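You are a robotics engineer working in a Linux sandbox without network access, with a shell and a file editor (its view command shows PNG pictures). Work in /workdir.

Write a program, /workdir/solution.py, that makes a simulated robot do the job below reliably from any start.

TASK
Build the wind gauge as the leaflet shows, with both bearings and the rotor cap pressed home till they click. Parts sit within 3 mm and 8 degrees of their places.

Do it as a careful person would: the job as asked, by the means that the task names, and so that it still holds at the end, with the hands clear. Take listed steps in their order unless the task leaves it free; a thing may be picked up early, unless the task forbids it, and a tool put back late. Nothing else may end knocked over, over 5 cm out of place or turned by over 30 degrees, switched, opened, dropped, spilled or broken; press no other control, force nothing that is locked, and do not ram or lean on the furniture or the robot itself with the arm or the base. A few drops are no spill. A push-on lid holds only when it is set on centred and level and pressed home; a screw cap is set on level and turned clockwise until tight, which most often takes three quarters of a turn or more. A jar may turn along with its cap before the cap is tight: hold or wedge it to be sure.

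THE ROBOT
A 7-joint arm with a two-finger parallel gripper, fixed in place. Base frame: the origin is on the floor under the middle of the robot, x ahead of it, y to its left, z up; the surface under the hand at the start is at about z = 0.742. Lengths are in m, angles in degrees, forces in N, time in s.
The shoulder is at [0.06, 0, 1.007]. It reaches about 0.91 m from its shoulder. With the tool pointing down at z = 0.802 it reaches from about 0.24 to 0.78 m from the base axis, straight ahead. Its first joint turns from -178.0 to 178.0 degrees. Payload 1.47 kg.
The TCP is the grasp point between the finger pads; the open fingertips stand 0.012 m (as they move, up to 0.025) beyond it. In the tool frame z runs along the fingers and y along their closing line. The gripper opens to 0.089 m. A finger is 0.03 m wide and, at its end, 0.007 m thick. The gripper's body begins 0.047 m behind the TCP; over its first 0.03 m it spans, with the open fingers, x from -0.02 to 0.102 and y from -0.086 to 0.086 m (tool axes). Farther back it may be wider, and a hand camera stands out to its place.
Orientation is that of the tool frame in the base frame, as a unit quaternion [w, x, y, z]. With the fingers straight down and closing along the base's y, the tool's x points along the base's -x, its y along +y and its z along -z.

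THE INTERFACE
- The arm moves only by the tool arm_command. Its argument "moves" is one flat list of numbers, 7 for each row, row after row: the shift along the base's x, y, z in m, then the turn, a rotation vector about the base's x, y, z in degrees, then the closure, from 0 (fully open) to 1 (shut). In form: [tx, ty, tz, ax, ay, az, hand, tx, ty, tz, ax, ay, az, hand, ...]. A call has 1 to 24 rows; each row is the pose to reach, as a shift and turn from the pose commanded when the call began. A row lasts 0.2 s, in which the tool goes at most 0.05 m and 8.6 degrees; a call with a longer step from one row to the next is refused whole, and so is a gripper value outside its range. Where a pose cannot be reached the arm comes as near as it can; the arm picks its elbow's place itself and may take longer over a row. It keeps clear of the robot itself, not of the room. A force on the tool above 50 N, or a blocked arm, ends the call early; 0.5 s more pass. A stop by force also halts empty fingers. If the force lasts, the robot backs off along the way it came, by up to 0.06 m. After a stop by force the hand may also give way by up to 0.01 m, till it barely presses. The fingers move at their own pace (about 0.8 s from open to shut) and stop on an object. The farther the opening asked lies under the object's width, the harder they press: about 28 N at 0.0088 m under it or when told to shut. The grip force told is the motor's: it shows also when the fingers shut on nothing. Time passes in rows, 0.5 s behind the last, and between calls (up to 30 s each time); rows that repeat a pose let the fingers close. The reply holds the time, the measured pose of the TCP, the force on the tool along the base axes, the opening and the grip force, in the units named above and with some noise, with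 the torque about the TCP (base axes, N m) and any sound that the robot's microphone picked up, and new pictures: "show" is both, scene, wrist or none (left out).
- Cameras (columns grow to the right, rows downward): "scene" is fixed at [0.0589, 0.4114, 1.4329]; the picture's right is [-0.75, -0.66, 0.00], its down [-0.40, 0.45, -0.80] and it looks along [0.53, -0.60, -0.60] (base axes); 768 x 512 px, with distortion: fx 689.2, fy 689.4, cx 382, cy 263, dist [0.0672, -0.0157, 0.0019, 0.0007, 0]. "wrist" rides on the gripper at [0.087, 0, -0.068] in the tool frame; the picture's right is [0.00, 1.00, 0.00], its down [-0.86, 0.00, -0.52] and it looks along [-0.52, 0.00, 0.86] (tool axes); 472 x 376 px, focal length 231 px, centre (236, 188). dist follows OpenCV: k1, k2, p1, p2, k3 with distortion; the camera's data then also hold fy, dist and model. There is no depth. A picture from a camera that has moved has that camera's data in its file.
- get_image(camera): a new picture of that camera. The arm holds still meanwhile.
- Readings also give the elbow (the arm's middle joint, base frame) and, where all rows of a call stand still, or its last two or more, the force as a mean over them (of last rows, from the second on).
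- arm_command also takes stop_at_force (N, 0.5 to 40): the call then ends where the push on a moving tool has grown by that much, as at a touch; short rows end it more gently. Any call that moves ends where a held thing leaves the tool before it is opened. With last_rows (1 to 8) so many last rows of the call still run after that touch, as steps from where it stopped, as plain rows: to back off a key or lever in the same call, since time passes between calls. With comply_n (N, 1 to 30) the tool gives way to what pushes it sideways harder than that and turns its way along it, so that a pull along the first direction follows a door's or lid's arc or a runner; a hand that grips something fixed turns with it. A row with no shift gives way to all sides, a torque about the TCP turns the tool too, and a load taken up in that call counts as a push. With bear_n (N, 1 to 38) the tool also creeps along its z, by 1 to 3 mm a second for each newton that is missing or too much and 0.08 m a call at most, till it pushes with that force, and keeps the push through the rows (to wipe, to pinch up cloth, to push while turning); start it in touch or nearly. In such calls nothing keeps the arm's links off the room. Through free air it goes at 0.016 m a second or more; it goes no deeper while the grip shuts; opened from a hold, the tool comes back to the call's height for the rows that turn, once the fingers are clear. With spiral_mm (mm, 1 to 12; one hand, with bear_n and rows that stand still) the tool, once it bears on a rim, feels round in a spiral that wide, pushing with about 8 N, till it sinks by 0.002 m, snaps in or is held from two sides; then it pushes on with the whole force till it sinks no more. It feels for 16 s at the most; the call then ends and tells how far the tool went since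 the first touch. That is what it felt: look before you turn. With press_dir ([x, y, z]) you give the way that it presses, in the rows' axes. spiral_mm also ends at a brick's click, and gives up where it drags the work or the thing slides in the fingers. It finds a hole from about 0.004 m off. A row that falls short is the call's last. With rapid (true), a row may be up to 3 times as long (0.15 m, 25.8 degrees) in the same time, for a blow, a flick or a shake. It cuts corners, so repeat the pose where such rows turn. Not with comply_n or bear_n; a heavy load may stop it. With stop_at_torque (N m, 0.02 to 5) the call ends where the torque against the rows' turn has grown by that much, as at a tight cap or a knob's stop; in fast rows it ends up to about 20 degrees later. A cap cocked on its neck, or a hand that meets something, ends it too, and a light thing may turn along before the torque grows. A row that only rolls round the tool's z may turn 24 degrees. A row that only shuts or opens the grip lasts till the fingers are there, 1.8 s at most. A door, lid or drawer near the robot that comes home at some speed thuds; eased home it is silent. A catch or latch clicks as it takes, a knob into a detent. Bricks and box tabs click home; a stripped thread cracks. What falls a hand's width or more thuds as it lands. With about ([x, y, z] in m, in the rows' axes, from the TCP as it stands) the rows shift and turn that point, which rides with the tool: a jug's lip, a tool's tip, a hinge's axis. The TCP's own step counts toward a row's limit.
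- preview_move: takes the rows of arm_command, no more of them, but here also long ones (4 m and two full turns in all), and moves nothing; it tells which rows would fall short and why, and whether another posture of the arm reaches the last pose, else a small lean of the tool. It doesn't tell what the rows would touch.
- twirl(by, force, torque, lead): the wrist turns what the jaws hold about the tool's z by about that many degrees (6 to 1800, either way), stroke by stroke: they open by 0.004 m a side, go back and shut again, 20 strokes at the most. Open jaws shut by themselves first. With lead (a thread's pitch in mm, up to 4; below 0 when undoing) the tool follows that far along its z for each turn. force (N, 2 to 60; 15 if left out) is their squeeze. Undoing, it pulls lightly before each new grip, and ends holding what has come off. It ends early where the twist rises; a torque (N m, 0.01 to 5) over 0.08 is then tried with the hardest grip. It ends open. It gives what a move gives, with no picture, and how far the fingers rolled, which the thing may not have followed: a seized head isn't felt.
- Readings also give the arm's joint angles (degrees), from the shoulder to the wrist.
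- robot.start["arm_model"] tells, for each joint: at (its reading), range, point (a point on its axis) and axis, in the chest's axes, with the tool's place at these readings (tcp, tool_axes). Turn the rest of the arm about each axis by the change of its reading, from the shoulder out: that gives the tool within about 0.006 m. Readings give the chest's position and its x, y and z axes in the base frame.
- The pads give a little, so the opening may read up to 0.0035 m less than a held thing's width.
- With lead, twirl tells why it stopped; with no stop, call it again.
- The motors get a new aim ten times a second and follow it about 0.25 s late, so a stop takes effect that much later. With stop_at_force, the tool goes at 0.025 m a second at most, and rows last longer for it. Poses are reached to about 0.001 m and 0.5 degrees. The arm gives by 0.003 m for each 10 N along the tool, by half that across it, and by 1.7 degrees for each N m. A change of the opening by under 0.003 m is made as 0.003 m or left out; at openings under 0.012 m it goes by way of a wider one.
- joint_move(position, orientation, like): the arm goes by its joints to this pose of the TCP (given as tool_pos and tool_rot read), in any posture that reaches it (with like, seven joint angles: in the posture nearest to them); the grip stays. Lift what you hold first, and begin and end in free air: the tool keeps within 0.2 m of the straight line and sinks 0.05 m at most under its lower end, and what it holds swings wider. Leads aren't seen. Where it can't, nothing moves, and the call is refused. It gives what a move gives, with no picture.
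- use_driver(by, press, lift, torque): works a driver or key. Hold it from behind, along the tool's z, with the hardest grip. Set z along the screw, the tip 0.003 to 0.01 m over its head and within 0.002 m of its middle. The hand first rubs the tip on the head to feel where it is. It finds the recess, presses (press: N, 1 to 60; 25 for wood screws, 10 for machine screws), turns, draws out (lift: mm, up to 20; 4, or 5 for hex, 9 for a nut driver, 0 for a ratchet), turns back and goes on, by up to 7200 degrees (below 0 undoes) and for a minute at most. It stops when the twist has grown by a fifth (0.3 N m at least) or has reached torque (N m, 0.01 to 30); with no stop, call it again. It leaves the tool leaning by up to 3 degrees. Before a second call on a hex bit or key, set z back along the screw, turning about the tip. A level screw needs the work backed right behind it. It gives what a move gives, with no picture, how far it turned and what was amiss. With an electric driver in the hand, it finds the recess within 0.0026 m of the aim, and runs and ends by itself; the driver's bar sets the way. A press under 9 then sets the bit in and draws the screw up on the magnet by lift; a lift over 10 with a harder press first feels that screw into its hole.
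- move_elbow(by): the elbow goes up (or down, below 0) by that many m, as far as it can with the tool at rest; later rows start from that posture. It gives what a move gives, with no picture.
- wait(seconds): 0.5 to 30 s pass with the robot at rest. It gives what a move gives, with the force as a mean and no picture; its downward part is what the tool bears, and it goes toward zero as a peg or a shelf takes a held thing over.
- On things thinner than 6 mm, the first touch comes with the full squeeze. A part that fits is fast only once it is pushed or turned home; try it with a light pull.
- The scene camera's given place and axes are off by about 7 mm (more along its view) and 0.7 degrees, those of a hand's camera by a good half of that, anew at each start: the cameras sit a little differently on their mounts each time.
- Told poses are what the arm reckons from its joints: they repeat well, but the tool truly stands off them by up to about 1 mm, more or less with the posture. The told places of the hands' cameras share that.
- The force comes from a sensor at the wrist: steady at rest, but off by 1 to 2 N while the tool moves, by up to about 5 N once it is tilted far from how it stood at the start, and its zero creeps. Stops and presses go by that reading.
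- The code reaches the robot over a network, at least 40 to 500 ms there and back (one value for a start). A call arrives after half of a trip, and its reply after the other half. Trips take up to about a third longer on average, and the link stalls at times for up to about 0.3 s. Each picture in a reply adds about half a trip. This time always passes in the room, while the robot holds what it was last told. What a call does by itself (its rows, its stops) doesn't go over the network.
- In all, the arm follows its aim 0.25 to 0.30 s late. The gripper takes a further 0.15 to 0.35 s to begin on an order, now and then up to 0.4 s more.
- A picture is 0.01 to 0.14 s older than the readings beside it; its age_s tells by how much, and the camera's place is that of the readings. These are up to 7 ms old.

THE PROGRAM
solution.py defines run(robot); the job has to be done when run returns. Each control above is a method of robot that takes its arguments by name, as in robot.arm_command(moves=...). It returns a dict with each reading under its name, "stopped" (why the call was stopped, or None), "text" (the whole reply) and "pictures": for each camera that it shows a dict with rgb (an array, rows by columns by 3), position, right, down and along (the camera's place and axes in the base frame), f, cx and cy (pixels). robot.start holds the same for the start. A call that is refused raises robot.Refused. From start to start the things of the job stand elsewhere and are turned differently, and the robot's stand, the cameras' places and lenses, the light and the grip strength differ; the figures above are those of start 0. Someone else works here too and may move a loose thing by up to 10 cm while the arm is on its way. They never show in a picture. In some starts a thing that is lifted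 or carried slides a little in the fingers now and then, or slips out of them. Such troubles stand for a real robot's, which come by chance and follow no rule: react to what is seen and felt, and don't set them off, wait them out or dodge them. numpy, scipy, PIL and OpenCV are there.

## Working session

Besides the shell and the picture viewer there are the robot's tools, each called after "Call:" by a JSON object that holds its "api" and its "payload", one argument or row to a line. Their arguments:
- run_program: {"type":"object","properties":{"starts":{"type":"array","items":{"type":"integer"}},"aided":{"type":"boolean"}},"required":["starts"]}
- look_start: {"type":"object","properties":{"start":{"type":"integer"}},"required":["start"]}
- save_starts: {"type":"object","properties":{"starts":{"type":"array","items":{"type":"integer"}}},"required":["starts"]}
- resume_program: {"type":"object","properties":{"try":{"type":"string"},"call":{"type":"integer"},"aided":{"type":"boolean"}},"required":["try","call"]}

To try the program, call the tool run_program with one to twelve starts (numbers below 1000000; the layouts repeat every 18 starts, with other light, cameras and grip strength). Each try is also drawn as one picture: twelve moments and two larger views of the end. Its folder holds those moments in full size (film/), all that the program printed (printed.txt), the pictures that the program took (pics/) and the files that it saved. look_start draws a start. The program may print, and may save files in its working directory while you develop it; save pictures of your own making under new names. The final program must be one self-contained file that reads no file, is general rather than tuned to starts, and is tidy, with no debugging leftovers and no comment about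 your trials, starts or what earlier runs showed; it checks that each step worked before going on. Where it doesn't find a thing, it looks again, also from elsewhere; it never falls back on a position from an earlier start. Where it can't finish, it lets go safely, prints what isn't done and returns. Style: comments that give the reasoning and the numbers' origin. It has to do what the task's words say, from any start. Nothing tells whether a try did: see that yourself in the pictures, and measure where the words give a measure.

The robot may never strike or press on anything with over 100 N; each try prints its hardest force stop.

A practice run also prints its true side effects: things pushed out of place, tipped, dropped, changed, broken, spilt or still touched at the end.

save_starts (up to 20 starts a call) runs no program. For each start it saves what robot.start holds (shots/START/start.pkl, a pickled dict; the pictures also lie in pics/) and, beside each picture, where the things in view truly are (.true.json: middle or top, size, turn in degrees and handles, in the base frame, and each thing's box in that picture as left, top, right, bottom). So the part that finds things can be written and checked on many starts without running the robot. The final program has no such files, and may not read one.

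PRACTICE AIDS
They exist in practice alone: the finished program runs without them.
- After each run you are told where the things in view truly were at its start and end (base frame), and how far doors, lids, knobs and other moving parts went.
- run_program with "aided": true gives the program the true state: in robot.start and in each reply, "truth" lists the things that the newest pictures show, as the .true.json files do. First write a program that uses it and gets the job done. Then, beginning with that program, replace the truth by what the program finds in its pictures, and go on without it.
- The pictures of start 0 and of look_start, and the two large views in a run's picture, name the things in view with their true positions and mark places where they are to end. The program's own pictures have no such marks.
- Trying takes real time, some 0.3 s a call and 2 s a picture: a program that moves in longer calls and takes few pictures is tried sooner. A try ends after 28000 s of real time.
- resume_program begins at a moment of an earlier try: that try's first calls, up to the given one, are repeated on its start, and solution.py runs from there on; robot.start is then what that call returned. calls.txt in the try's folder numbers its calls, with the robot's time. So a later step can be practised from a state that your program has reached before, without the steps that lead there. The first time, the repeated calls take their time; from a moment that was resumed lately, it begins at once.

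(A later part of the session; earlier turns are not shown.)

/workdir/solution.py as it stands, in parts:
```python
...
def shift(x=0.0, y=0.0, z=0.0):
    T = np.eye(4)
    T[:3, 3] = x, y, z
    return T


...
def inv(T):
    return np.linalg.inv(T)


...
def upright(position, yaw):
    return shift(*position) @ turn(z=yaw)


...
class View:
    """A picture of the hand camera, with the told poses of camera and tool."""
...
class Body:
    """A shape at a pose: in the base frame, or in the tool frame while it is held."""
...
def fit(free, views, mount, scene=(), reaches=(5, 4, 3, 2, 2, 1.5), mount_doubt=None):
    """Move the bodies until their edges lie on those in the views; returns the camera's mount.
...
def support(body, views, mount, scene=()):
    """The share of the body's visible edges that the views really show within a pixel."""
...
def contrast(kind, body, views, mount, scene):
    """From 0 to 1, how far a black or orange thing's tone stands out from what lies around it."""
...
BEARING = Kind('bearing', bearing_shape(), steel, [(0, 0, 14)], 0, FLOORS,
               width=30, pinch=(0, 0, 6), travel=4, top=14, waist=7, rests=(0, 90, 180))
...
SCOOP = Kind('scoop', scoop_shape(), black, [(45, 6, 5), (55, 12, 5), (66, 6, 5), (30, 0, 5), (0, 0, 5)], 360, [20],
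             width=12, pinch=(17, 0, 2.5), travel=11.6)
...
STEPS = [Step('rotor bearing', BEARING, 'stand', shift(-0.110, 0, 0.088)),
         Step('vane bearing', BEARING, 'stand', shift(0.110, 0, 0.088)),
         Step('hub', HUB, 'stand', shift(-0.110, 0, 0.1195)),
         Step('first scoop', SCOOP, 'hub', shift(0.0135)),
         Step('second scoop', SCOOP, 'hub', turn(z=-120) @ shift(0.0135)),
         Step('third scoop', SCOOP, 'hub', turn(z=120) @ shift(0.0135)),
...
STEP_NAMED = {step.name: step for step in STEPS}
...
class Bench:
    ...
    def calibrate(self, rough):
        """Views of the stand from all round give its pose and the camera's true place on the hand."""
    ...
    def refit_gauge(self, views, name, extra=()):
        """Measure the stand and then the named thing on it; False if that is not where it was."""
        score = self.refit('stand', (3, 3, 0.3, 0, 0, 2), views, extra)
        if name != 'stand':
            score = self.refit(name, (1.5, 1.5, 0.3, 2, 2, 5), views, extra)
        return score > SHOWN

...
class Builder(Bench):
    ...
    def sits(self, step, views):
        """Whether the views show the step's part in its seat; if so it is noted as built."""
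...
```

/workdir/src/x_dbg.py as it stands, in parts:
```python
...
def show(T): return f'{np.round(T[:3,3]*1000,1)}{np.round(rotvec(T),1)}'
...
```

```bash
cd /workdir && ls runs/056_start384/pics | grep png | tr '\n' ' ' | cut -c900-; wc -l src/*.py; cat mk.py; cat src/x_dbg.py
```

```text
_wrist.png 406_wrist.png 408_wrist.png 412_wrist.png 416_wrist.png 426_wrist.png 428_wrist.png 451_wrist.png 453_wrist.png 456_wrist.png 458_wrist.png 462_wrist.png 465_wrist.png 474_wrist.png 476_wrist.png 502_wrist.png 506_wrist.png 508_wrist.png 510_wrist.png 512_wrist.png 514_wrist.png 516_wrist.png 518_wrist.png 521_wrist.png 523_wrist.png 525_wrist.png 527_wrist.png 529_wrist.png 532_wrist.png 534_wrist.png 536_wrist.png 538_wrist.png 540_wrist.png 542_wrist.png 544_wrist.png 547_wrist.png 549_wrist.png 551_wrist.png 553_wrist.png 555_wrist.png 557_wrist.png 559_wrist.png 561_wrist.png 563_wrist.png 565_wrist.png 567_wrist.png 570_wrist.png 572_wrist.png 574_wrist.png 576_wrist.png 578_wrist.png 580_wrist.png 582_wrist.png 584_wrist.png 
  201 src/a_geom.py
   57 src/b_shapes.py
  172 src/c_vision.py
  196 src/d_find.py
  152 src/e_arm.py
  987 src/f_job.py
   45 src/x_dbg.py
 1810 total
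import re,sys,glob
mode=sys.argv[1]
s=''.join(open(f).read() for f in sorted(glob.glob('/workdir/src/[a-f]_*.py')))
if mode=='final':
    s='\n'.join(l for l in s.split('\n') if not l.endswith('# DBG'))
    s=re.sub(r'\n{4,}','\n\n\n',s).rstrip()+'\n'
else:
    s+=open('/workdir/src/x_dbg.py').read()
    for extra in sys.argv[2:]: s+=open('/workdir/'+extra).read()
compile(s,'solution.py','exec')
open('/workdir/solution.py','w').write(s)


import pickle
np.set_printoptions(suppress=True,linewidth=200,legacy='1.25')
def show(T): return f'{np.round(T[:3,3]*1000,1)}{np.round(rotvec(T),1)}'
MID=dict(bearing=[0,0,.007],hub=[0,0,-.0125],scoop=[.036,.0075,.005],cap=[0,0,.008],vane=[.0025,0,-.0036],fin=[.01,0,.023],arm=[0,0,.046])
def things(a,name): return [t for t in a.reply.get('truth',[]) if t['name'].endswith(name)]
def truth(a,name,pose):
    c=apply(pose,MID[name]); ts=things(a,name)
    if ts:
        t=min(ts,key=lambda t:np.linalg.norm(c-t['centre'])); print('  T tilt',t['tilt'],'err',((c-t['centre'])*1000).round(1),round(wrap(yaw_of(pose)-t['yaw'],dict(hub=120,cap=.01,bearing=.01).get(name,360)),1))
    else: print()
def inhand(b,kind,part,view,tag):
    LOG[-1].update(kind=kind.name,held=part.pose.copy(),what=tag)
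    truth(b.arm,kind.name,b.arm.tool@part.pose)
def dump(b):
    h=b.arm.holding; b.arm.holding=None; b.arm.rest(5); b.arm.look(); b.arm.holding=h
    for t in b.arm.reply.get('truth',[]):
        if any(t['name'].endswith(n) for n in [*MID,'tray']): print('      D',t['name'],t['centre'],t.get('yaw'),t.get('tilt'))
LOG=[]; B=[]
_look=Arm.look
def look(self):
    import sys
    v=_look(self); f=sys._getframe(1); v.n=len(LOG); names=[]
    while f and len(names)<5: names.append(f.f_code.co_name); f=f.f_back
    LOG.append(dict(tag='<'.join(n for n in names if n[0]!='<'),width=self.width,tool=self.tool,clock=self.reply['clock'],truth=self.reply.get('truth'),q=self.reply['joint angles'],cam=v.camera[:3,3].copy(),built={k:x.pose.copy() for k,x in B[0].built.items()}))
    return v
Arm.look=look
_read=Arm._read
def read(self,r):
    _read(self,r)
    if r.get('heard') and r['heard']!='snap' or r['stopped'] or 'out of reach' in r['text']:
        print('  !!',r['clock'],r['tool_pos'],r['width'],r.get('heard'),r['stopped'],[l for l in r['text'].split('\n') if 'out of reach' in l])
Arm._read=read
_init=Builder.__init__
def init(self,robot): B.append(self); _init(self,robot)
Builder.__init__=init
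_run=run
def run(robot):
    try: _run(robot)
    except Exception:
        import traceback; print('CRASH',traceback.format_exc())
    print('DONE',B[0].arm.reply['clock'])
    pickle.dump((LOG,B[0].mount),open('log.pkl','wb'))
    print('.\n'*3+' '*3000+'.')
```

```bash
cd /workdir && python3 -c "
from PIL import Image
ns=[474,476,502,506,508,510]
im=Image.new('RGB',(472*3,376*2))
for i,n in enumerate(ns): im.paste(Image.open(f'runs/056_start384/pics/{n}_wrist.png'),(472*(i%3),376*(i//3)))
im.save('m384.png')"; cat src/c_vision.py src/d_find.py
```

```text
# ---------------------------------------------------------------- measuring in pictures

def finger_tip(width):
    """How far the fingertips stand beyond the TCP: 12 mm when open, 25 mm at most, on 55 mm links."""
    return np.sqrt(0.055 ** 2 - (width / 2 - 0.009) ** 2) - 0.030


def hand_shape(width):
    """The fingers, their links and the palm in the tool frame, as things that hide edges."""
    shape, half, tip = Shape(), width / 2 / MM, finger_tip(width) / MM
    for side in (-1, 1):
        pad = [(half, tip), (half + 7, tip), (half, tip - 50), (half + 18, tip - 45)]
        link = [(half + 2, tip - 45), (half + 26, tip - 42), (half + 36, tip - 62), (50, -90), (8, -90)]
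        for outline, reach in ((pad, 16), (link, 20)):
            shape.solid([(x, side * y, z) for y, z in outline for x in (-reach, reach)])
    return shape.solid([(x, y, z) for x in (-38, 38) for y in (-60, 60) for z in (-51, -100)])


def wrist_shape():
    """The palm, the wrist, the camera on its stalk and the block opposite it, in the tool frame."""
    shape = Shape().cone([0, 0, -105], [0, 0, -300], 40, 50).cone([30, 0, -125], [92, 0, -85], 8, 8)
    shape.solid(np.vstack([rectangle(-20, 20, 45, -47), rectangle(-30, 30, 48, -110)]))
    return shape.box(75, 116, 16, -104, -59).box(-56, -30, 22, -130, -88)


class View:
    """A picture of the hand camera, with the told poses of camera and tool."""

    def __init__(self, reply):
        picture = reply['pictures']['wrist']
        self.rgb = picture['rgb'].astype(np.float32)
        self.f = picture['f']
        self.centre = np.array([picture['cx'], picture['cy']]) - 0.5  # pixel middles are whole numbers here
        self.camera = shift(*picture['position'])
        axes = np.array([picture['right'], picture['down'], picture['along']]).T
        self.camera[:3, :3] = Rotation.from_matrix(axes).as_matrix()
        self.tool = reply['tool']
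        self.hand = hand_shape(reply['width'])
        # The weakest brightness slope that counts as an edge, from the picture's own grain.
        smooth = cv2.blur(self.rgb, (1, 3))
        self.faint = max(1.5, 2.2 * np.median(np.linalg.norm(smooth[:, 2:] - smooth[:, :-2], axis=2)) / 2)

    def pixels(self, points):
        return self.centre + self.f * points[..., :2] / np.maximum(points[..., 2:], 1e-3)

    def inside(self, pixels, border):
        size = np.array(self.rgb.shape[1::-1])
        return np.all((pixels > border) & (pixels < size - 1 - border), axis=-1)

    def colours(self, pixels):
        rows_columns = np.moveaxis(pixels[..., ::-1], -1, 0)
        return np.stack([map_coordinates(self.rgb[..., c], rows_columns, order=1, mode='nearest')
                         for c in range(3)], axis=-1)

    def edge_offsets(self, pixels, normals, reach):
        """How far along each normal the likeliest edge lies (pixels), and how clear it is (0 to 1)."""
        steps = np.arange(-reach - 1.5, reach + 1.75, 0.5)
        along = normals[:, ::-1] * [1, -1]
        line = pixels[:, None] + steps[:, None] * normals[:, None]
        profile = sum(self.colours(line + k * along[:, None]) for k in (-1, 0, 1)) / 3
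        slope = np.linalg.norm(profile[:, 4:] - profile[:, :-4], axis=2) / 2
        before, here, after = slope[:, :-2], slope[:, 1:-1], slope[:, 2:]
        steps = steps[3:-3]
        clear = np.clip(1 - self.faint / np.maximum(here, 1e-6), 0, 1) * (here >= before) * (here > after)
        best = np.argmax(clear * np.sqrt(here) * np.exp(-(steps / reach) ** 2), axis=1)
        pick = np.arange(len(pixels)), best
        bend = np.minimum(before[pick] - 2 * here[pick] + after[pick], -1e-6)
        return steps[best] + np.clip(0.25 * (before[pick] - after[pick]) / bend, -0.5, 0.5), clear[pick]


class Body:
    """A shape at a pose: in the base frame, or in the tool frame while it is held."""

    def __init__(self, shape, pose, held=False):
        self.shape, self.pose, self.held = shape, pose, held

    def pose_in(self, view):
        return view.tool @ self.pose if self.held else self.pose

    def pivot(self):
        """The frame in which it may shift and turn: its own, or while held one at the pads' ends with z downward."""
        if not self.held:
            return np.eye(4)
        return inv(self.pose) @ shift(z=0.019) @ turn(y=-np.degrees(np.arcsin(self.pose[0, 2])))

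    def middle(self):
        return apply(self.pose, (self.shape.points.min(axis=0) + self.shape.points.max(axis=0)) / 2)


def visible_edges(body, view, mount, others=()):
    """The body's edge points that the view can see: their index, place, pixel and normal in the picture."""
    camera, pose = view.camera @ mount, body.pose_in(view)
    eye = apply(inv(pose), camera[:3, 3])
    points, tangents = body.shape.edges(eye)
    to_camera = inv(camera) @ pose
    ahead = apply(to_camera, points)
    pixels = view.pixels(ahead)
    step = view.pixels(apply(to_camera, points + 0.1 * MM * tangents)) - pixels
    end_on = np.linalg.norm(step, axis=1) < 0.3 * 0.1 * MM * view.f / np.maximum(ahead[:, 2], 1e-3)
    keep = (ahead[:, 2] > 0.03) & view.inside(pixels, 3) & ~end_on
    keep[keep] = ~body.shape.hides(points[keep], eye, -0.15 * MM)
    covers = [(view.hand, view.tool, 1.5 * MM)]
    covers += [(other.shape, other.pose_in(view), -0.15 * MM) for other in others if other is not body]
    for shape, place, margin in covers:
        local = inv(place) @ pose
        keep[keep] = ~shape.hides(apply(local, points[keep]), apply(local, eye), margin)
    return np.flatnonzero(keep), points[keep], pixels[keep], unit(step[keep])[:, ::-1] * [1, -1]


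def fit(free, views, mount, scene=(), reaches=(5, 4, 3, 2, 2, 1.5), mount_doubt=None):
    """Move the bodies until their edges lie on those in the views; returns the camera's mount.

    free holds pairs of a body and the doubt about its present pose: mm along and degrees about the
    axes of its pivot. With mount_doubt the camera's place on the hand is fitted too.
    """
    bodies = [body for body, _ in free]
    doubts = [doubt for _, doubt in free] + [mount_doubt or (0,) * 6]
    scale = np.tile([MM] * 3 + [np.pi / 180] * 3, len(doubts))
    prior = 1 / (np.maximum(np.concatenate(doubts), 1e-4) * scale) ** 2
    moved = np.zeros(len(prior))
    for reach in reaches:
        normal, pull = np.diag(prior), -prior * moved
        for view in views:
            for k, body in enumerate(bodies):
                _, points, pixels, normals = visible_edges(body, view, mount, [*bodies, *scene])
                if len(points) < 8:
                    continue
                offsets, weights = view.edge_offsets(pixels, normals, reach)
                weights /= (1 + (offsets / max(0.5, reach / 2.5)) ** 2) ** 2
                points = apply(inv(body.pivot()), points)
                to_camera = inv(view.camera @ mount) @ body.pose_in(view) @ body.pivot()
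                ahead = apply(to_camera, points)
                by_camera = np.c_[normals, -(normals * ahead[:, :2]).sum(axis=1) / ahead[:, 2]]
                by_camera *= view.f / ahead[:, 2:]
                by_body = by_camera @ to_camera[:3, :3]
                J = np.zeros((len(points), len(prior)))
                J[:, 6 * k:6 * k + 6] = np.c_[by_body, np.cross(points, by_body)]
                J[:, -6:] = -np.c_[by_camera, np.cross(ahead, by_camera)]
                normal += J.T @ (J * weights[:, None])
                pull += J.T @ (weights * offsets)
        step = np.linalg.solve(normal, pull)
        moved += step
        steps = [shift(*s[:3]) @ turn(*np.degrees(s[3:])) for s in step.reshape(-1, 6)]
        for body, change in zip(bodies, steps):
            body.pose = body.pose @ body.pivot() @ change @ inv(body.pivot())
        mount = mount @ steps[-1]
    return mount


def support(body, views, mount, scene=()):
    """The share of the body's visible edges that the views really show within a pixel."""
    found = []
    for view in views:
        _, _, pixels, normals = visible_edges(body, view, mount, scene)
        if len(pixels):
            offsets, clear = view.edge_offsets(pixels, normals, 2.5)
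            found.extend((np.abs(offsets) < 0.8) * np.minimum(2 * clear, 1))
    return float(np.mean(found)) if len(found) >= 20 else 0.0




def fit_best(body, starts, doubt, views, mount, scene):
    """Fit from several poses, since a fit finds only nearby edges. A mm from its present pose costs 0.01 support."""
    trials = [Body(body.shape, pose, body.held) for pose in starts]
    scores = []
    for trial in trials:
        fit([(trial, doubt)], views, mount, scene, reaches=(3, 3, 2, 2, 1.5, 1.5))
        scores.append(support(trial, views, mount, scene) - 0.01 * np.linalg.norm(trial.middle() - body.middle()) / MM)
    best = trials[np.argmax(scores)]  # DBG
    print('   best', ((best.middle() - body.middle()) * 1000).round(1), rotvec(best.pose @ inv(body.pose)).round(1), round(max(scores), 2), end='')  # DBG
    body.pose = trials[np.argmax(scores)].pose


# ---------------------------------------------------------------- finding things

DIRECTIONS = 8  # edge directions told apart while searching


def edge_pixels(view):
    """Where the picture has edges, and the direction of the slope there (radians)."""
    smooth = cv2.GaussianBlur(view.rgb, (0, 0), 0.7)
    dx, dy = cv2.Sobel(smooth, cv2.CV_32F, 1, 0), cv2.Sobel(smooth, cv2.CV_32F, 0, 1)
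    channel = np.argmax(dx ** 2 + dy ** 2, axis=2)[..., None]
    dx, dy = (np.take_along_axis(d, channel, 2)[..., 0] for d in (dx, dy))
    weakest = 8 * view.faint  # Sobel gives eight times the slope
    edges = cv2.Canny(dx.astype(np.int16), dy.astype(np.int16), weakest, 2 * weakest, L2gradient=True)
    return edges > 0, np.arctan2(dy, dx)


def edge_nearness(view, blur):
    """For each direction, a map of how near an edge of that direction is, less what clutter gives anyway."""
    edges, slope = edge_pixels(view)
    maps = []
    for k in range(DIRECTIONS):
        alike = np.abs(wrap(slope - k * np.pi / DIRECTIONS, np.pi)) < np.pi / DIRECTIONS
        distance = cv2.distanceTransform((~(edges & alike)).astype(np.uint8), cv2.DIST_L2, 3)
        near = np.exp(-0.5 * (np.minimum(distance, 20) / blur) ** 2)
        maps.append(np.pad((near - 0.7 * cv2.blur(near, (31, 31)))[1:-1, 1:-1], 1))
    return np.array(maps)


# Tones: maps that are above zero wherever a thing of that colour could be, and higher where it is likelier.
# Light, colour cast and table differ too much for more than such loose bounds.

def black(view):
    smooth = cv2.blur(view.rgb, (2, 2)) + 5
    grey = smooth.max(axis=2)
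    around = cv2.morphologyEx(grey, cv2.MORPH_CLOSE, np.ones((55, 55), np.uint8))
    return np.log(0.8 * cv2.blur(around, (41, 41)) / grey) - np.ptp(smooth, axis=2) / 100


def orange(view):
    r, g, b = np.moveaxis(view.rgb + 10, -1, 0)
    return np.minimum(np.log(r / g) - 0.12, np.log(r / b) - 0.3)


def pale(view):
    return (view.rgb.min(axis=2) - 20) / (view.rgb.max(axis=2) + 1) - 0.35


def steel(view):
    """Steel mirrors whatever is around it."""
    return np.ones(view.rgb.shape[:2])


def in_sight(points, camera, scene):
    """Which points none of the scene's bodies hides from the camera."""
    seen = np.ones(len(points), bool)
    for body in scene:
        seen &= ~body.shape.hides(apply(inv(body.pose), points), apply(inv(body.pose), camera[:3, 3]), -0.5 * MM)
    return seen


def silhouette(shape, pose, view, mount):
    picture = np.zeros(view.rgb.shape[:2], np.uint8)
    for _, corners in shape.solids:
        ahead = apply(inv(view.camera @ mount) @ pose, corners)
        if ahead[:, 2].min() > 0.01:
            cv2.fillConvexPoly(picture, cv2.convexHull(np.rint(view.pixels(ahead)).astype(np.int32)), 1)
    return picture


def contrast(kind, body, views, mount, scene):
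    """From 0 to 1, how far a black or orange thing's tone stands out from what lies around it."""
    ranks = []
    for view in views:
        tone, own = kind.tone(view), silhouette(body.shape, body.pose, view, mount)
        free = cv2.dilate(silhouette(view.hand, view.tool, view, mount), np.ones((7, 7))) == 0
        rim = np.sort(tone[free & (cv2.dilate(own, np.ones((11, 11))) > cv2.dilate(own, np.ones((5, 5))))])
        if len(rim) > 20 and in_sight([body.middle()], view.camera, scene).all():
            ranks.extend(np.searchsorted(rim, tone[free & (own > 0)] - 0.1) / len(rim))
    return float(np.clip((np.mean(ranks) - 0.2) / 0.6, 0, 1)) if ranks else 0.5


def seal_contrast(body, views, mount):
    """From 0 to 1, how much redder a bearing's seal is than the steel rings on both sides of it."""
    spokes = np.array([turn(z=angle)[:3, 0] for angle in range(0, 360, 15)])
    excess = [0.0]
    for view in views:
        to_camera = inv(view.camera @ mount) @ body.pose
        face = 0.014 * UP * (inv(to_camera)[2, 3] > 0)
        rings = np.array([view.pixels(apply(to_camera, face + radius * MM * spokes)) for radius in (10.1, 6.3, 13.7)])
        if view.inside(rings, 1).all():
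            r, g, _ = np.moveaxis(view.colours(rings) + 10, -1, 0)
            seal, inner, outer = np.log(r / g)
            excess.append(np.median(seal - np.maximum(inner, outer)))
    return float(np.clip(0.3 + max(excess) / 0.06, 0, 1))


def likeness(kind, body, views, mount, scene=()):
    """From 0 to 1, how well the views bear out that such a thing lies there, by edges and colour."""
    score = support(body, views, mount, scene)
    if kind.tone is steel:
        return score * seal_contrast(body, views, mount)
    return score if kind.tone is pale else score * contrast(kind, body, views, mount, scene)


def search(kind, rests, view, mount, wanted, stride=2, count=8):
    """The likeliest poses of a thing that lies as in one of rests, but turned and at any of the wanted places."""
    camera, nearness, mask = view.camera @ mount, edge_nearness(view, 0.8 * stride), kind.tone(view) > 0
    eye, last, anchor = camera[:3, 3], np.array(mask.shape[::-1]) - 1, kind.spots[0]
    pixels = np.argwhere((mask > silhouette(view.hand, view.tool, view, mount))[::stride, ::stride])[:, ::-1] * stride
    rays = np.c_[(pixels - view.centre) / view.f, np.ones(len(pixels))] @ camera[:3, :3].T
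    tiles = (pixels // (32 * stride)) @ [1, 100]  # within a tile of the picture, the same edges are in sight
    radius = np.linalg.norm(kind.shape.points - anchor, axis=1).max()

    def lookup(points, pose, group):
        ahead = apply(inv(camera), group)[:, None] + (points - anchor) @ pose[:3, :3].T @ camera[:3, :3]
        return np.moveaxis(np.clip(np.rint(view.pixels(ahead)), 0, last).astype(int), -1, 0)

    def best_in(group, pose):
        columns, rows = lookup(kind.spots, pose, group)
        group = group[mask[rows, columns].mean(axis=1) > 0.7]
        if len(group) == 0:
            return 0, pose
        body = Body(kind.shape, shift(*group[len(group) // 2] - apply(pose, anchor)) @ pose)
        _, points, _, normals = visible_edges(body, view, mount)
        if len(points) < 30:
            return 0, pose
        directions = np.rint(np.arctan2(*normals.T[::-1]) * DIRECTIONS / np.pi).astype(int) % DIRECTIONS
        for number in (24, 120):  # a few points sort out most places
            some = np.linspace(0, len(points) - 1, number).astype(int)
            columns, rows = lookup(points[some], pose, group)
            scores = nearness[directions[some], rows, columns].mean(axis=1)
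            group = group[np.argsort(-scores)[:60]]
        return scores.max(), shift(*group[0] - apply(pose, anchor)) @ pose

    found = []
    for rest in rests:
        places = eye + rays * (apply(rest, anchor)[2] - eye[2]) / np.minimum(rays[:, 2:], -0.01)
        keep = wanted(places)
        period = kind.period if abs(rest[2, 2]) > 0.99 else 360
        yaws = np.arange(0, max(period, 1), np.degrees(7 * MM / radius))  # no edge is missed by more than 3.5 mm
        for tile in np.unique(tiles[keep]):
            group = places[keep & (tiles == tile)]
            found += [best_in(group, turn(z=yaw) @ rest) for yaw in yaws]
    best = []
    for score, pose in sorted(found, key=lambda pair: -pair[0]):
        if score < 0.25 or len(best) == count:
            break
        near = [other for other in best if np.linalg.norm(apply(pose, anchor) - apply(other, anchor)) < 0.02]
        if len(near) < 4:  # a few variants of each find, for the fit to choose from
            best.append(pose)
    return best


def overlap(a, b):
    """Whether two finds claim the same room, so that only one of them can be real."""
    cores = np.vstack([(corners + corners.mean(axis=0)) / 2 for _, corners in b.shape.solids])
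    return np.linalg.norm(a.middle() - b.middle()) < 0.025 or a.shape.distance(apply(inv(a.pose) @ b.pose, cores)) < 0


def locate(kind, rests, views, mount, wanted, scene=(), doubt=(3, 3, 0.5, 0.5, 0.5, 6), hints=()):
    """All things of that kind that the views may show, as pairs of likeness and body, the best first."""
    found = []
    for poses in (hints, *(search(kind, rests, view, mount, wanted, count=28) for view in views)):
        for pose in poses:
            body = Body(kind.shape, pose)
            fit([(body, kind.without_spin(doubt))], views, mount, scene)
            found.append((likeness(kind, body, views, mount, scene), body))
    best = []
    for score, body in sorted(found, key=lambda pair: -pair[0]):
        if not any(overlap(other, body) for _, other in best):
            best.append((score, body))
    return best




def clutter(part, views, mount):
    """A measure of what lies where the fingers would go: the share of edges there, for fingers along a frame's y."""
    footprint = np.array([(x, y, 0) for x in range(-18, 19, 2) for y in range(-60, 61, 2) if abs(y) > 22]) * MM
    weights = np.where(np.abs(footprint[:, 1]) < 0.034, 3, 1)  # the fingertips go lowest
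    maps = []
    for view in views:
        edges = cv2.blur(edge_pixels(view)[0].astype(np.float32), (3, 3))
        edges[cv2.dilate(silhouette(part.shape, part.pose, view, mount), np.ones((7, 7))) > 0] = 0
        maps.append(edges)

    def share(frame, width=0.030):
        points = footprint + np.sign(footprint) * [0, width / 2 - 0.015, 0]
        pixels = [view.pixels(apply(inv(view.camera @ mount) @ frame, points)) for view in views]
        return np.mean([np.average(map_coordinates(edges, at.T[::-1], order=1), weights=weights)
                        for edges, at in zip(maps, pixels)])
    return share
```

View /workdir/m384.png

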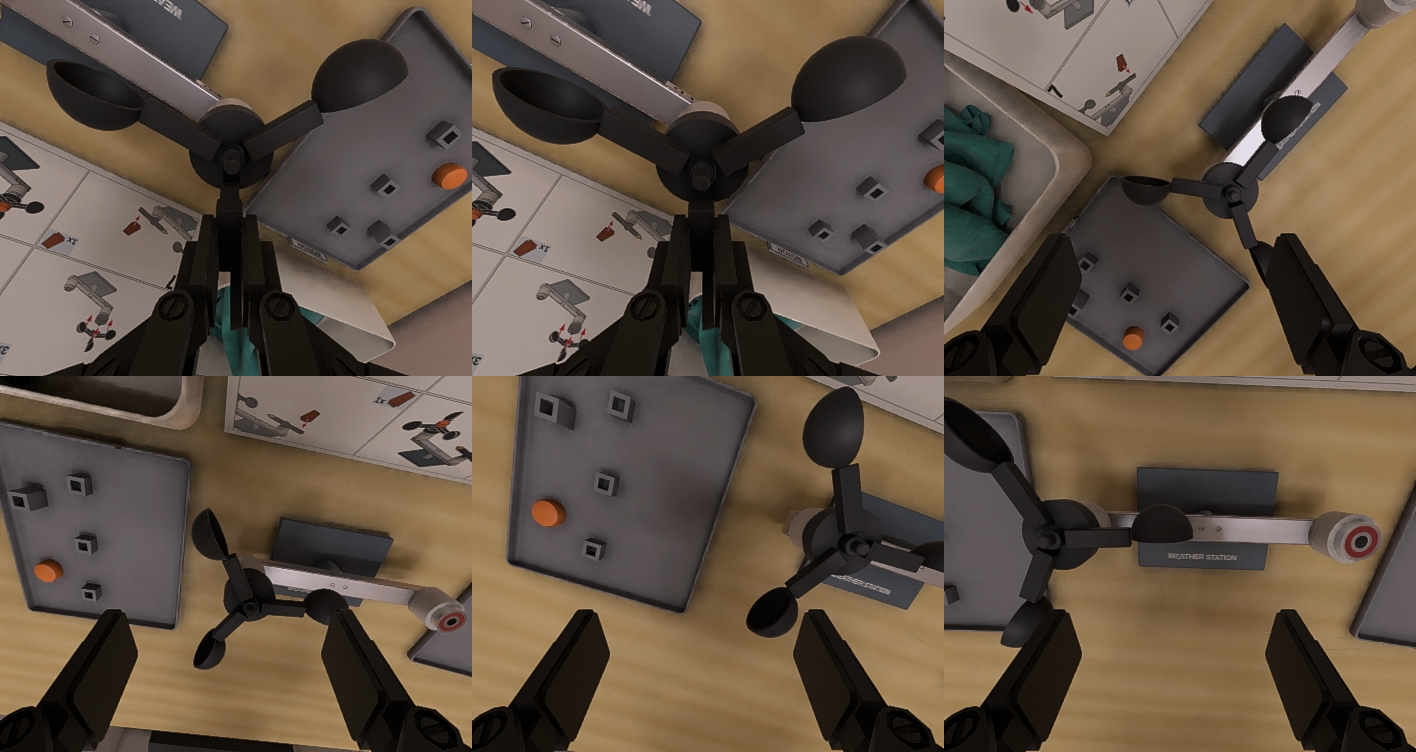

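```bash
cd /workdir && cat runs/056_start384/pics/502_wrist.json; echo; cat src/e_arm.py; ls *.py | tr '\n' ' '
```

```text
{"position": [0.7281, 0.1014, 1.0499], "right": [-0.7536, -0.6573, 0.001], "down": [-0.6449, 0.7396, 0.1923], "along": [-0.1271, 0.1443, -0.9814], "f": 231.1, "cx": 236.0, "cy": 188.0, "age_s": 0.031}
# ---------------------------------------------------------------- moving the arm

FULL_WIDTH = 0.0888


class Trouble(Exception):
    """A step did not go as planned."""


class Hopeless(Exception):
    """Trying the step again would not help."""


def tool_pose(position, side, lean=0.0):
    """Fingers down with the camera toward the azimuth side; lean swings the fingertips that way."""
    return shift(*position) @ turn(z=side) @ turn(y=-lean) @ turn(x=180)


def bearing_of(position):
    return np.degrees(np.arctan2(position[1] - SHOULDER[1], position[0] - SHOULDER[0]))


def stretch(tool):
    """The distance from shoulder to wrist that a tool pose needs; the arm model allows 0.648 m.

    The wrist lies 0.247 m behind the TCP and 0.076 m off the tool's axis, on whichever side is nearest.
    """
    axis = tool[:3, 2]
    reach = tool[:3, 3] - 0.247 * axis - SHOULDER
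    return np.hypot(reach @ axis, np.linalg.norm(reach - axis * (reach @ axis)) - 0.076)


def split_pose(tool):
    """Position, lean (a rotation vector) and roll, for moves that never cross the last joint's stop.

    That stop is met with the camera turned toward the shoulder, so the roll is counted from the far side.
    """
    axis = np.cross(-UP, tool[:3, 2])
    lean = unit(axis) * np.degrees(np.arctan2(np.linalg.norm(axis), -tool[2, 2]))
    outward = bearing_of(tool[:3, 3])
    side = outward + wrap(yaw_of(turn(*-lean) @ tool @ turn(x=180)) - outward)
    return np.r_[tool[:3, 3], lean[:2], side]


def join_pose(values):
    return shift(*values[:3]) @ turn(*values[3:5]) @ turn(z=values[5]) @ turn(x=180)


def lies_level(tool):
    return tilt_of(tool) < 100


class Arm:
    """Moves to absolute poses, and keeps track of the commanded pose that the rows count from."""

    def __init__(self, robot):
        self.robot = robot
        self.sounds = []
        self.holding = None    # the opening at which a part was gripped
        self.last_held = None  # where the hand was when it last had a part
        self.closure = 1 - min(robot.start['width'] / FULL_WIDTH, 1.0)
        self._read(robot.start)
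        self.aim = self.tool.copy()
        self.lens = inv(self.tool) @ View(self.reply).camera

    def _read(self, reply):
        w, x, y, z = reply['tool_rot']
        self.tool = shift(*reply['tool_pos'])
        self.tool[:3, :3] = Rotation.from_quat([x, y, z, w]).as_matrix()
        self.width = reply['width']
        self.force = np.array(reply.get('mean force', reply['ft_force']))
        self.reply = dict(reply, tool=self.tool)
        if reply.get('heard'):
            self.sounds.append(str(reply['heard']))

    def _call(self, control, **arguments):
        try:
            self._read(control(**arguments))
        except self.robot.Refused as refusal:
            raise Trouble(f'a move was refused ({refusal})') from refusal

    def send(self, poses, **options):
        """Run one row for each pose; True if a force or a lost part ended the call early."""
        rows = [[*(pose - self.aim)[:3, 3], *rotvec(pose @ inv(self.aim)), self.closure] for pose in poses]
        self._call(self.robot.arm_command, moves=[float(x) for row in rows for x in row], **options)
        stopped = bool(self.reply['stopped'])
        short = 'out of reach' in self.reply['text']
        self.aim = self.tool.copy() if stopped or short else poses[-1].copy()
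        if self.holding is not None:
            self.last_held = apply(self.tool, [0, 0, 0.02])
            if self.width < self.holding - min(3 * MM, self.holding / 2):
                self.holding = None
                raise Trouble('the part slipped out of the fingers')
        if stopped and 'blocked' in self.reply['stopped']:
            raise Trouble('the arm was blocked')
        if short and not stopped and np.linalg.norm((poses[-1] - self.tool)[:3, 3]) > 3 * MM:
            raise Trouble('a pose is out of reach')
        return stopped

    def move(self, goal, step=0.04, swing=8.0, **options):
        """Go straight to the goal in rows of at most step m and swing degrees; True if stopped on the way."""
        a, b = split_pose(self.aim), split_pose(goal)
        rows = int(max(np.linalg.norm((b - a)[:3]) / step, 1.05 * np.linalg.norm((b - a)[3:]) / swing)) + 1
        while True:
            poses = [join_pose(a + (b - a) * k / rows) for k in range(rows + 1)]
            if all(np.linalg.norm(rotvec(p @ inv(q))) < 8.5 for p, q in zip(poses, poses[1:])):
                break
            rows += 1
        return any(self.send(poses[k:k + 24], **options) for k in range(1, rows + 1, 24))

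    def travel(self, goal, **options):
        """A move through what should be free air."""
        if self.move(goal, **options):
            raise Trouble('a move was stopped: ' + self.reply['stopped'])

    def rest(self, rows=2, **options):
        self.send([self.aim] * rows, **options)

    def nudge(self, by):
        """A small shift that ends at rest, so that the force reading is a steady mean."""
        return self.send([shift(*by) @ self.aim] * 3)

    def trim(self, goal, tolerance=0.25 * MM, tries=5):
        """Bring the measured pose sideways onto the goal; the joints move in steps worth up to 0.8 mm."""
        for _ in range(tries):
            miss = (goal - self.tool)[:3, 3] * [1, 1, 0]
            if np.linalg.norm(miss) < tolerance:
                return
            self.send([shift(*0.7 * miss) @ self.aim])

    def grip(self, width):
        self.holding = None
        self.closure = float(np.clip(1 - width / FULL_WIDTH, 0, 1))
        self.rest(3)

    def look(self):
        self.rest(1, show='wrist')
        return View(self.reply)

    def twisted(self):
        """Whether the elbow has drifted far to one side or the forearm has rolled over; both lead to joint stops."""
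        angles = self.reply['joint angles']
        return abs(angles[2]) > 38 or abs(angles[4]) > 100

    def swing_to(self, goal):
        """Go by the joints to the goal, with the elbow up and the last joint in the middle of its range."""
        x, y, z, w = Rotation.from_matrix(goal[:3, :3]).as_quat()
        like = [float(bearing_of(goal[:3, 3])), 0, 0, 100, 0, 70, 0]
        self._call(self.robot.joint_move, position=goal[:3, 3].tolist(), orientation=[w, x, y, z], like=like)
        self.aim = self.tool.copy()


aided.py chk054.py crop.py dev.py dims.py dims2.py drop1.py drop2.py drop3.py drop4.py drop5.py e1.py e2.py e3.py ed.py exp1.py fin5.py final_v1.py final_v2.py final_v3.py final_v4.py final_v5.py final_v6.py final_v7.py fins.py fk.py kin.py lib0.py lib1.py mk.py mont.py off.py pics.py probe.py reach.py res368.py slides.py slides2.py solution.py spin1.py stats.py stats2.py t.py t1.py t103.py t2.py t3.py t368.py t368b.py trk.py 
```

```bash
cd /workdir && cp solution.py /tmp/sol_final.py && python3 mk.py debug && cp solution.py dbgsol.py && cp /tmp/sol_final.py solution.py && cat > off384.py <<'E'
import json,sys,numpy as np
from PIL import Image
import dbgsol as S
from dbgsol import *
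D='runs/056_start384/pics/'
def pic(n):
    j=json.load(open(D+f'{n:03d}_wrist.json')); j['rgb']=np.array(Image.open(D+f'{n:03d}_wrist.png').convert('RGB')); return j
lens=shift(0.087,0,-0.068); lens[:3,:3]=Rotation.from_matrix(np.array([[0,1,0],[-0.857,0,-0.515],[-0.515,0,0.857]]).T).as_matrix()
def V(n,w=0.0888):
    r=dict(pictures=dict(wrist=pic(n)),tool=np.eye(4),width=w); v=View(r); v.tool=v.camera@inv(lens); return v
class A: reply={}
b=Builder.__new__(Builder); b.arm=A(); b.mount=np.eye(4); b.built={}; b.table=0.737
it=iter([14,18,23,28,33,38,42]); b.look_at=lambda *a,**k: V(next(it))
b.calibrate(upright([0.666,-0.008,0.737],-89))
for s in STEPS[:2]: b.built[s.name]=Body(BEARING.shape,b.built['stand'].pose@s.seat)
def insp(name,a,c):
    s=STEP_NAMED[name]; views=[V(a),V(c)]
    part = Body(s.kind.shape, b.built[s.parent].pose @ s.seat)
    print(name,b.refit_gauge(views,s.parent,[part])); print(b.sits(s,views)); print('hub vs seat',show(inv(b.built['stand'].pose@STEP_NAMED['hub'].seat)@b.built['hub'].pose))
    return views
def lu(a,c):
    vs=[]
    for n in (a,c):
        vs.append(V(n,0.012)); b.refit_gauge(vs,'hub'); print('hub vs seat',show(inv(b.built['stand'].pose@STEP_NAMED['hub'].seat)@b.built['hub'].pose))
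insp('hub',348,350); lu(373,375); insp('first scoop',401,403); lu(426,428); insp('second scoop',451,453); lu(474,476); views=insp('third scoop',502,506)
s=STEP_NAMED['third scoop']; p=Body(SCOOP.shape,b.built['hub'].pose@s.seat)
b.built.pop('third scoop',None)
fit([(p,(2,2,1,3,3,5))],views,b.mount,b.built.values())
print([ (support(p,[v],b.mount,b.built.values()),contrast(SCOOP,p,[v],b.mount,b.built.values())) for v in views])
E
python3 off384.py
```

```text
mount [4.6 1.3 4.9][-0.   0.2 -0. ] stand [665.6  -7.4 736.9][  0.    0.  -89.3] [0.88 0.84 0.96 0.87 0.87 0.8  0.76]

   stand 0.84 2 [-0.1  0.1]hub True
   best [ 0.3 -0.  -0.5] [ 0.2 -0.4  0.2] 0.85  result [ 0.1  0.2 -0.5][0.4 0.2 0.2] 0.86
True
hub vs seat [ 0.1  0.2 -0.5][0.4 0.2 0.2]
   stand 0.71 1 [ 0.  -0.7]   hub 0.86 1 [0.  0.6]hub vs seat [-0.5  0.3 -0.4][-0.1  0.2  0. ]
   stand 0.76 2 [-0.  0.]   hub 0.77 2 [-0.1  0.1]hub vs seat [-0.6  0.2 -0.4][-0.3  0.1  0.1]
   stand 0.81 2 [0.  0.5]   hub 0.91 2 [ 0.  -1.6]first scoop True
   best [ 0.4 -0.9 -1.8] [3.3 1.4 0.2] 0.79  result [0.8 0.3 0.7][-1.4  4.  -0. ] 0.81
True
hub vs seat [ 1.1  0.2 -0.3][-0.   2.4  0.7]
   stand 0.79 1 [0.2 0.3]   hub 0.79 1 [ 0.1 -0.4]hub vs seat [ 1.4  0.3 -0.3][-0.9  2.5  1. ]
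   stand 0.7 2 [-0.  -0.1]   hub 0.77 2 [ 0.1 -0.1]hub vs seat [ 1.5  0.3 -0.1][-1.2  3.1  1.7]
   stand 0.74 2 [-0.2 -0.2]   hub 0.81 2 [-0.9  0.6]second scoop True
   best [-0.6  1.2 -3.5] [-2.4 -5.  -1.2] 0.77  result [ 0.9 -0.2  0.1][ 0.6  6.4 -0.8] 0.83
True
hub vs seat [ 0.9 -0.6 -0. ][-0.2  2.3  3.1]
   stand 0.82 1 [-0.   0.4]   hub 0.75 1 [-0.2 -0. ]hub vs seat [ 0.9 -0.8 -0.1][2.  1.3 2. ]
   stand 0.81 2 [-0.  -0.2]   hub 0.69 2 [-0.1  0.1]hub vs seat [ 0.8 -0.9 -0.3][2.  1.2 2.2]
   stand 0.72 2 [-0.  -0.2]   hub 0.74 2 [0.8 0.7]third scoop True
   best [ 0.7  0.2 -0.8] [0.3 1.1 1. ] 0.29  result [ 0.7 -1.6 -0.1][2.  2.8 1.5] 0.23
False
hub vs seat [ 0.1 -0.1 -0.5][0.8 0.4 5.4]
[(0.255386620759964, 0.847254121369877), (0.33335354924201965, 0.6994797566513553)]
```

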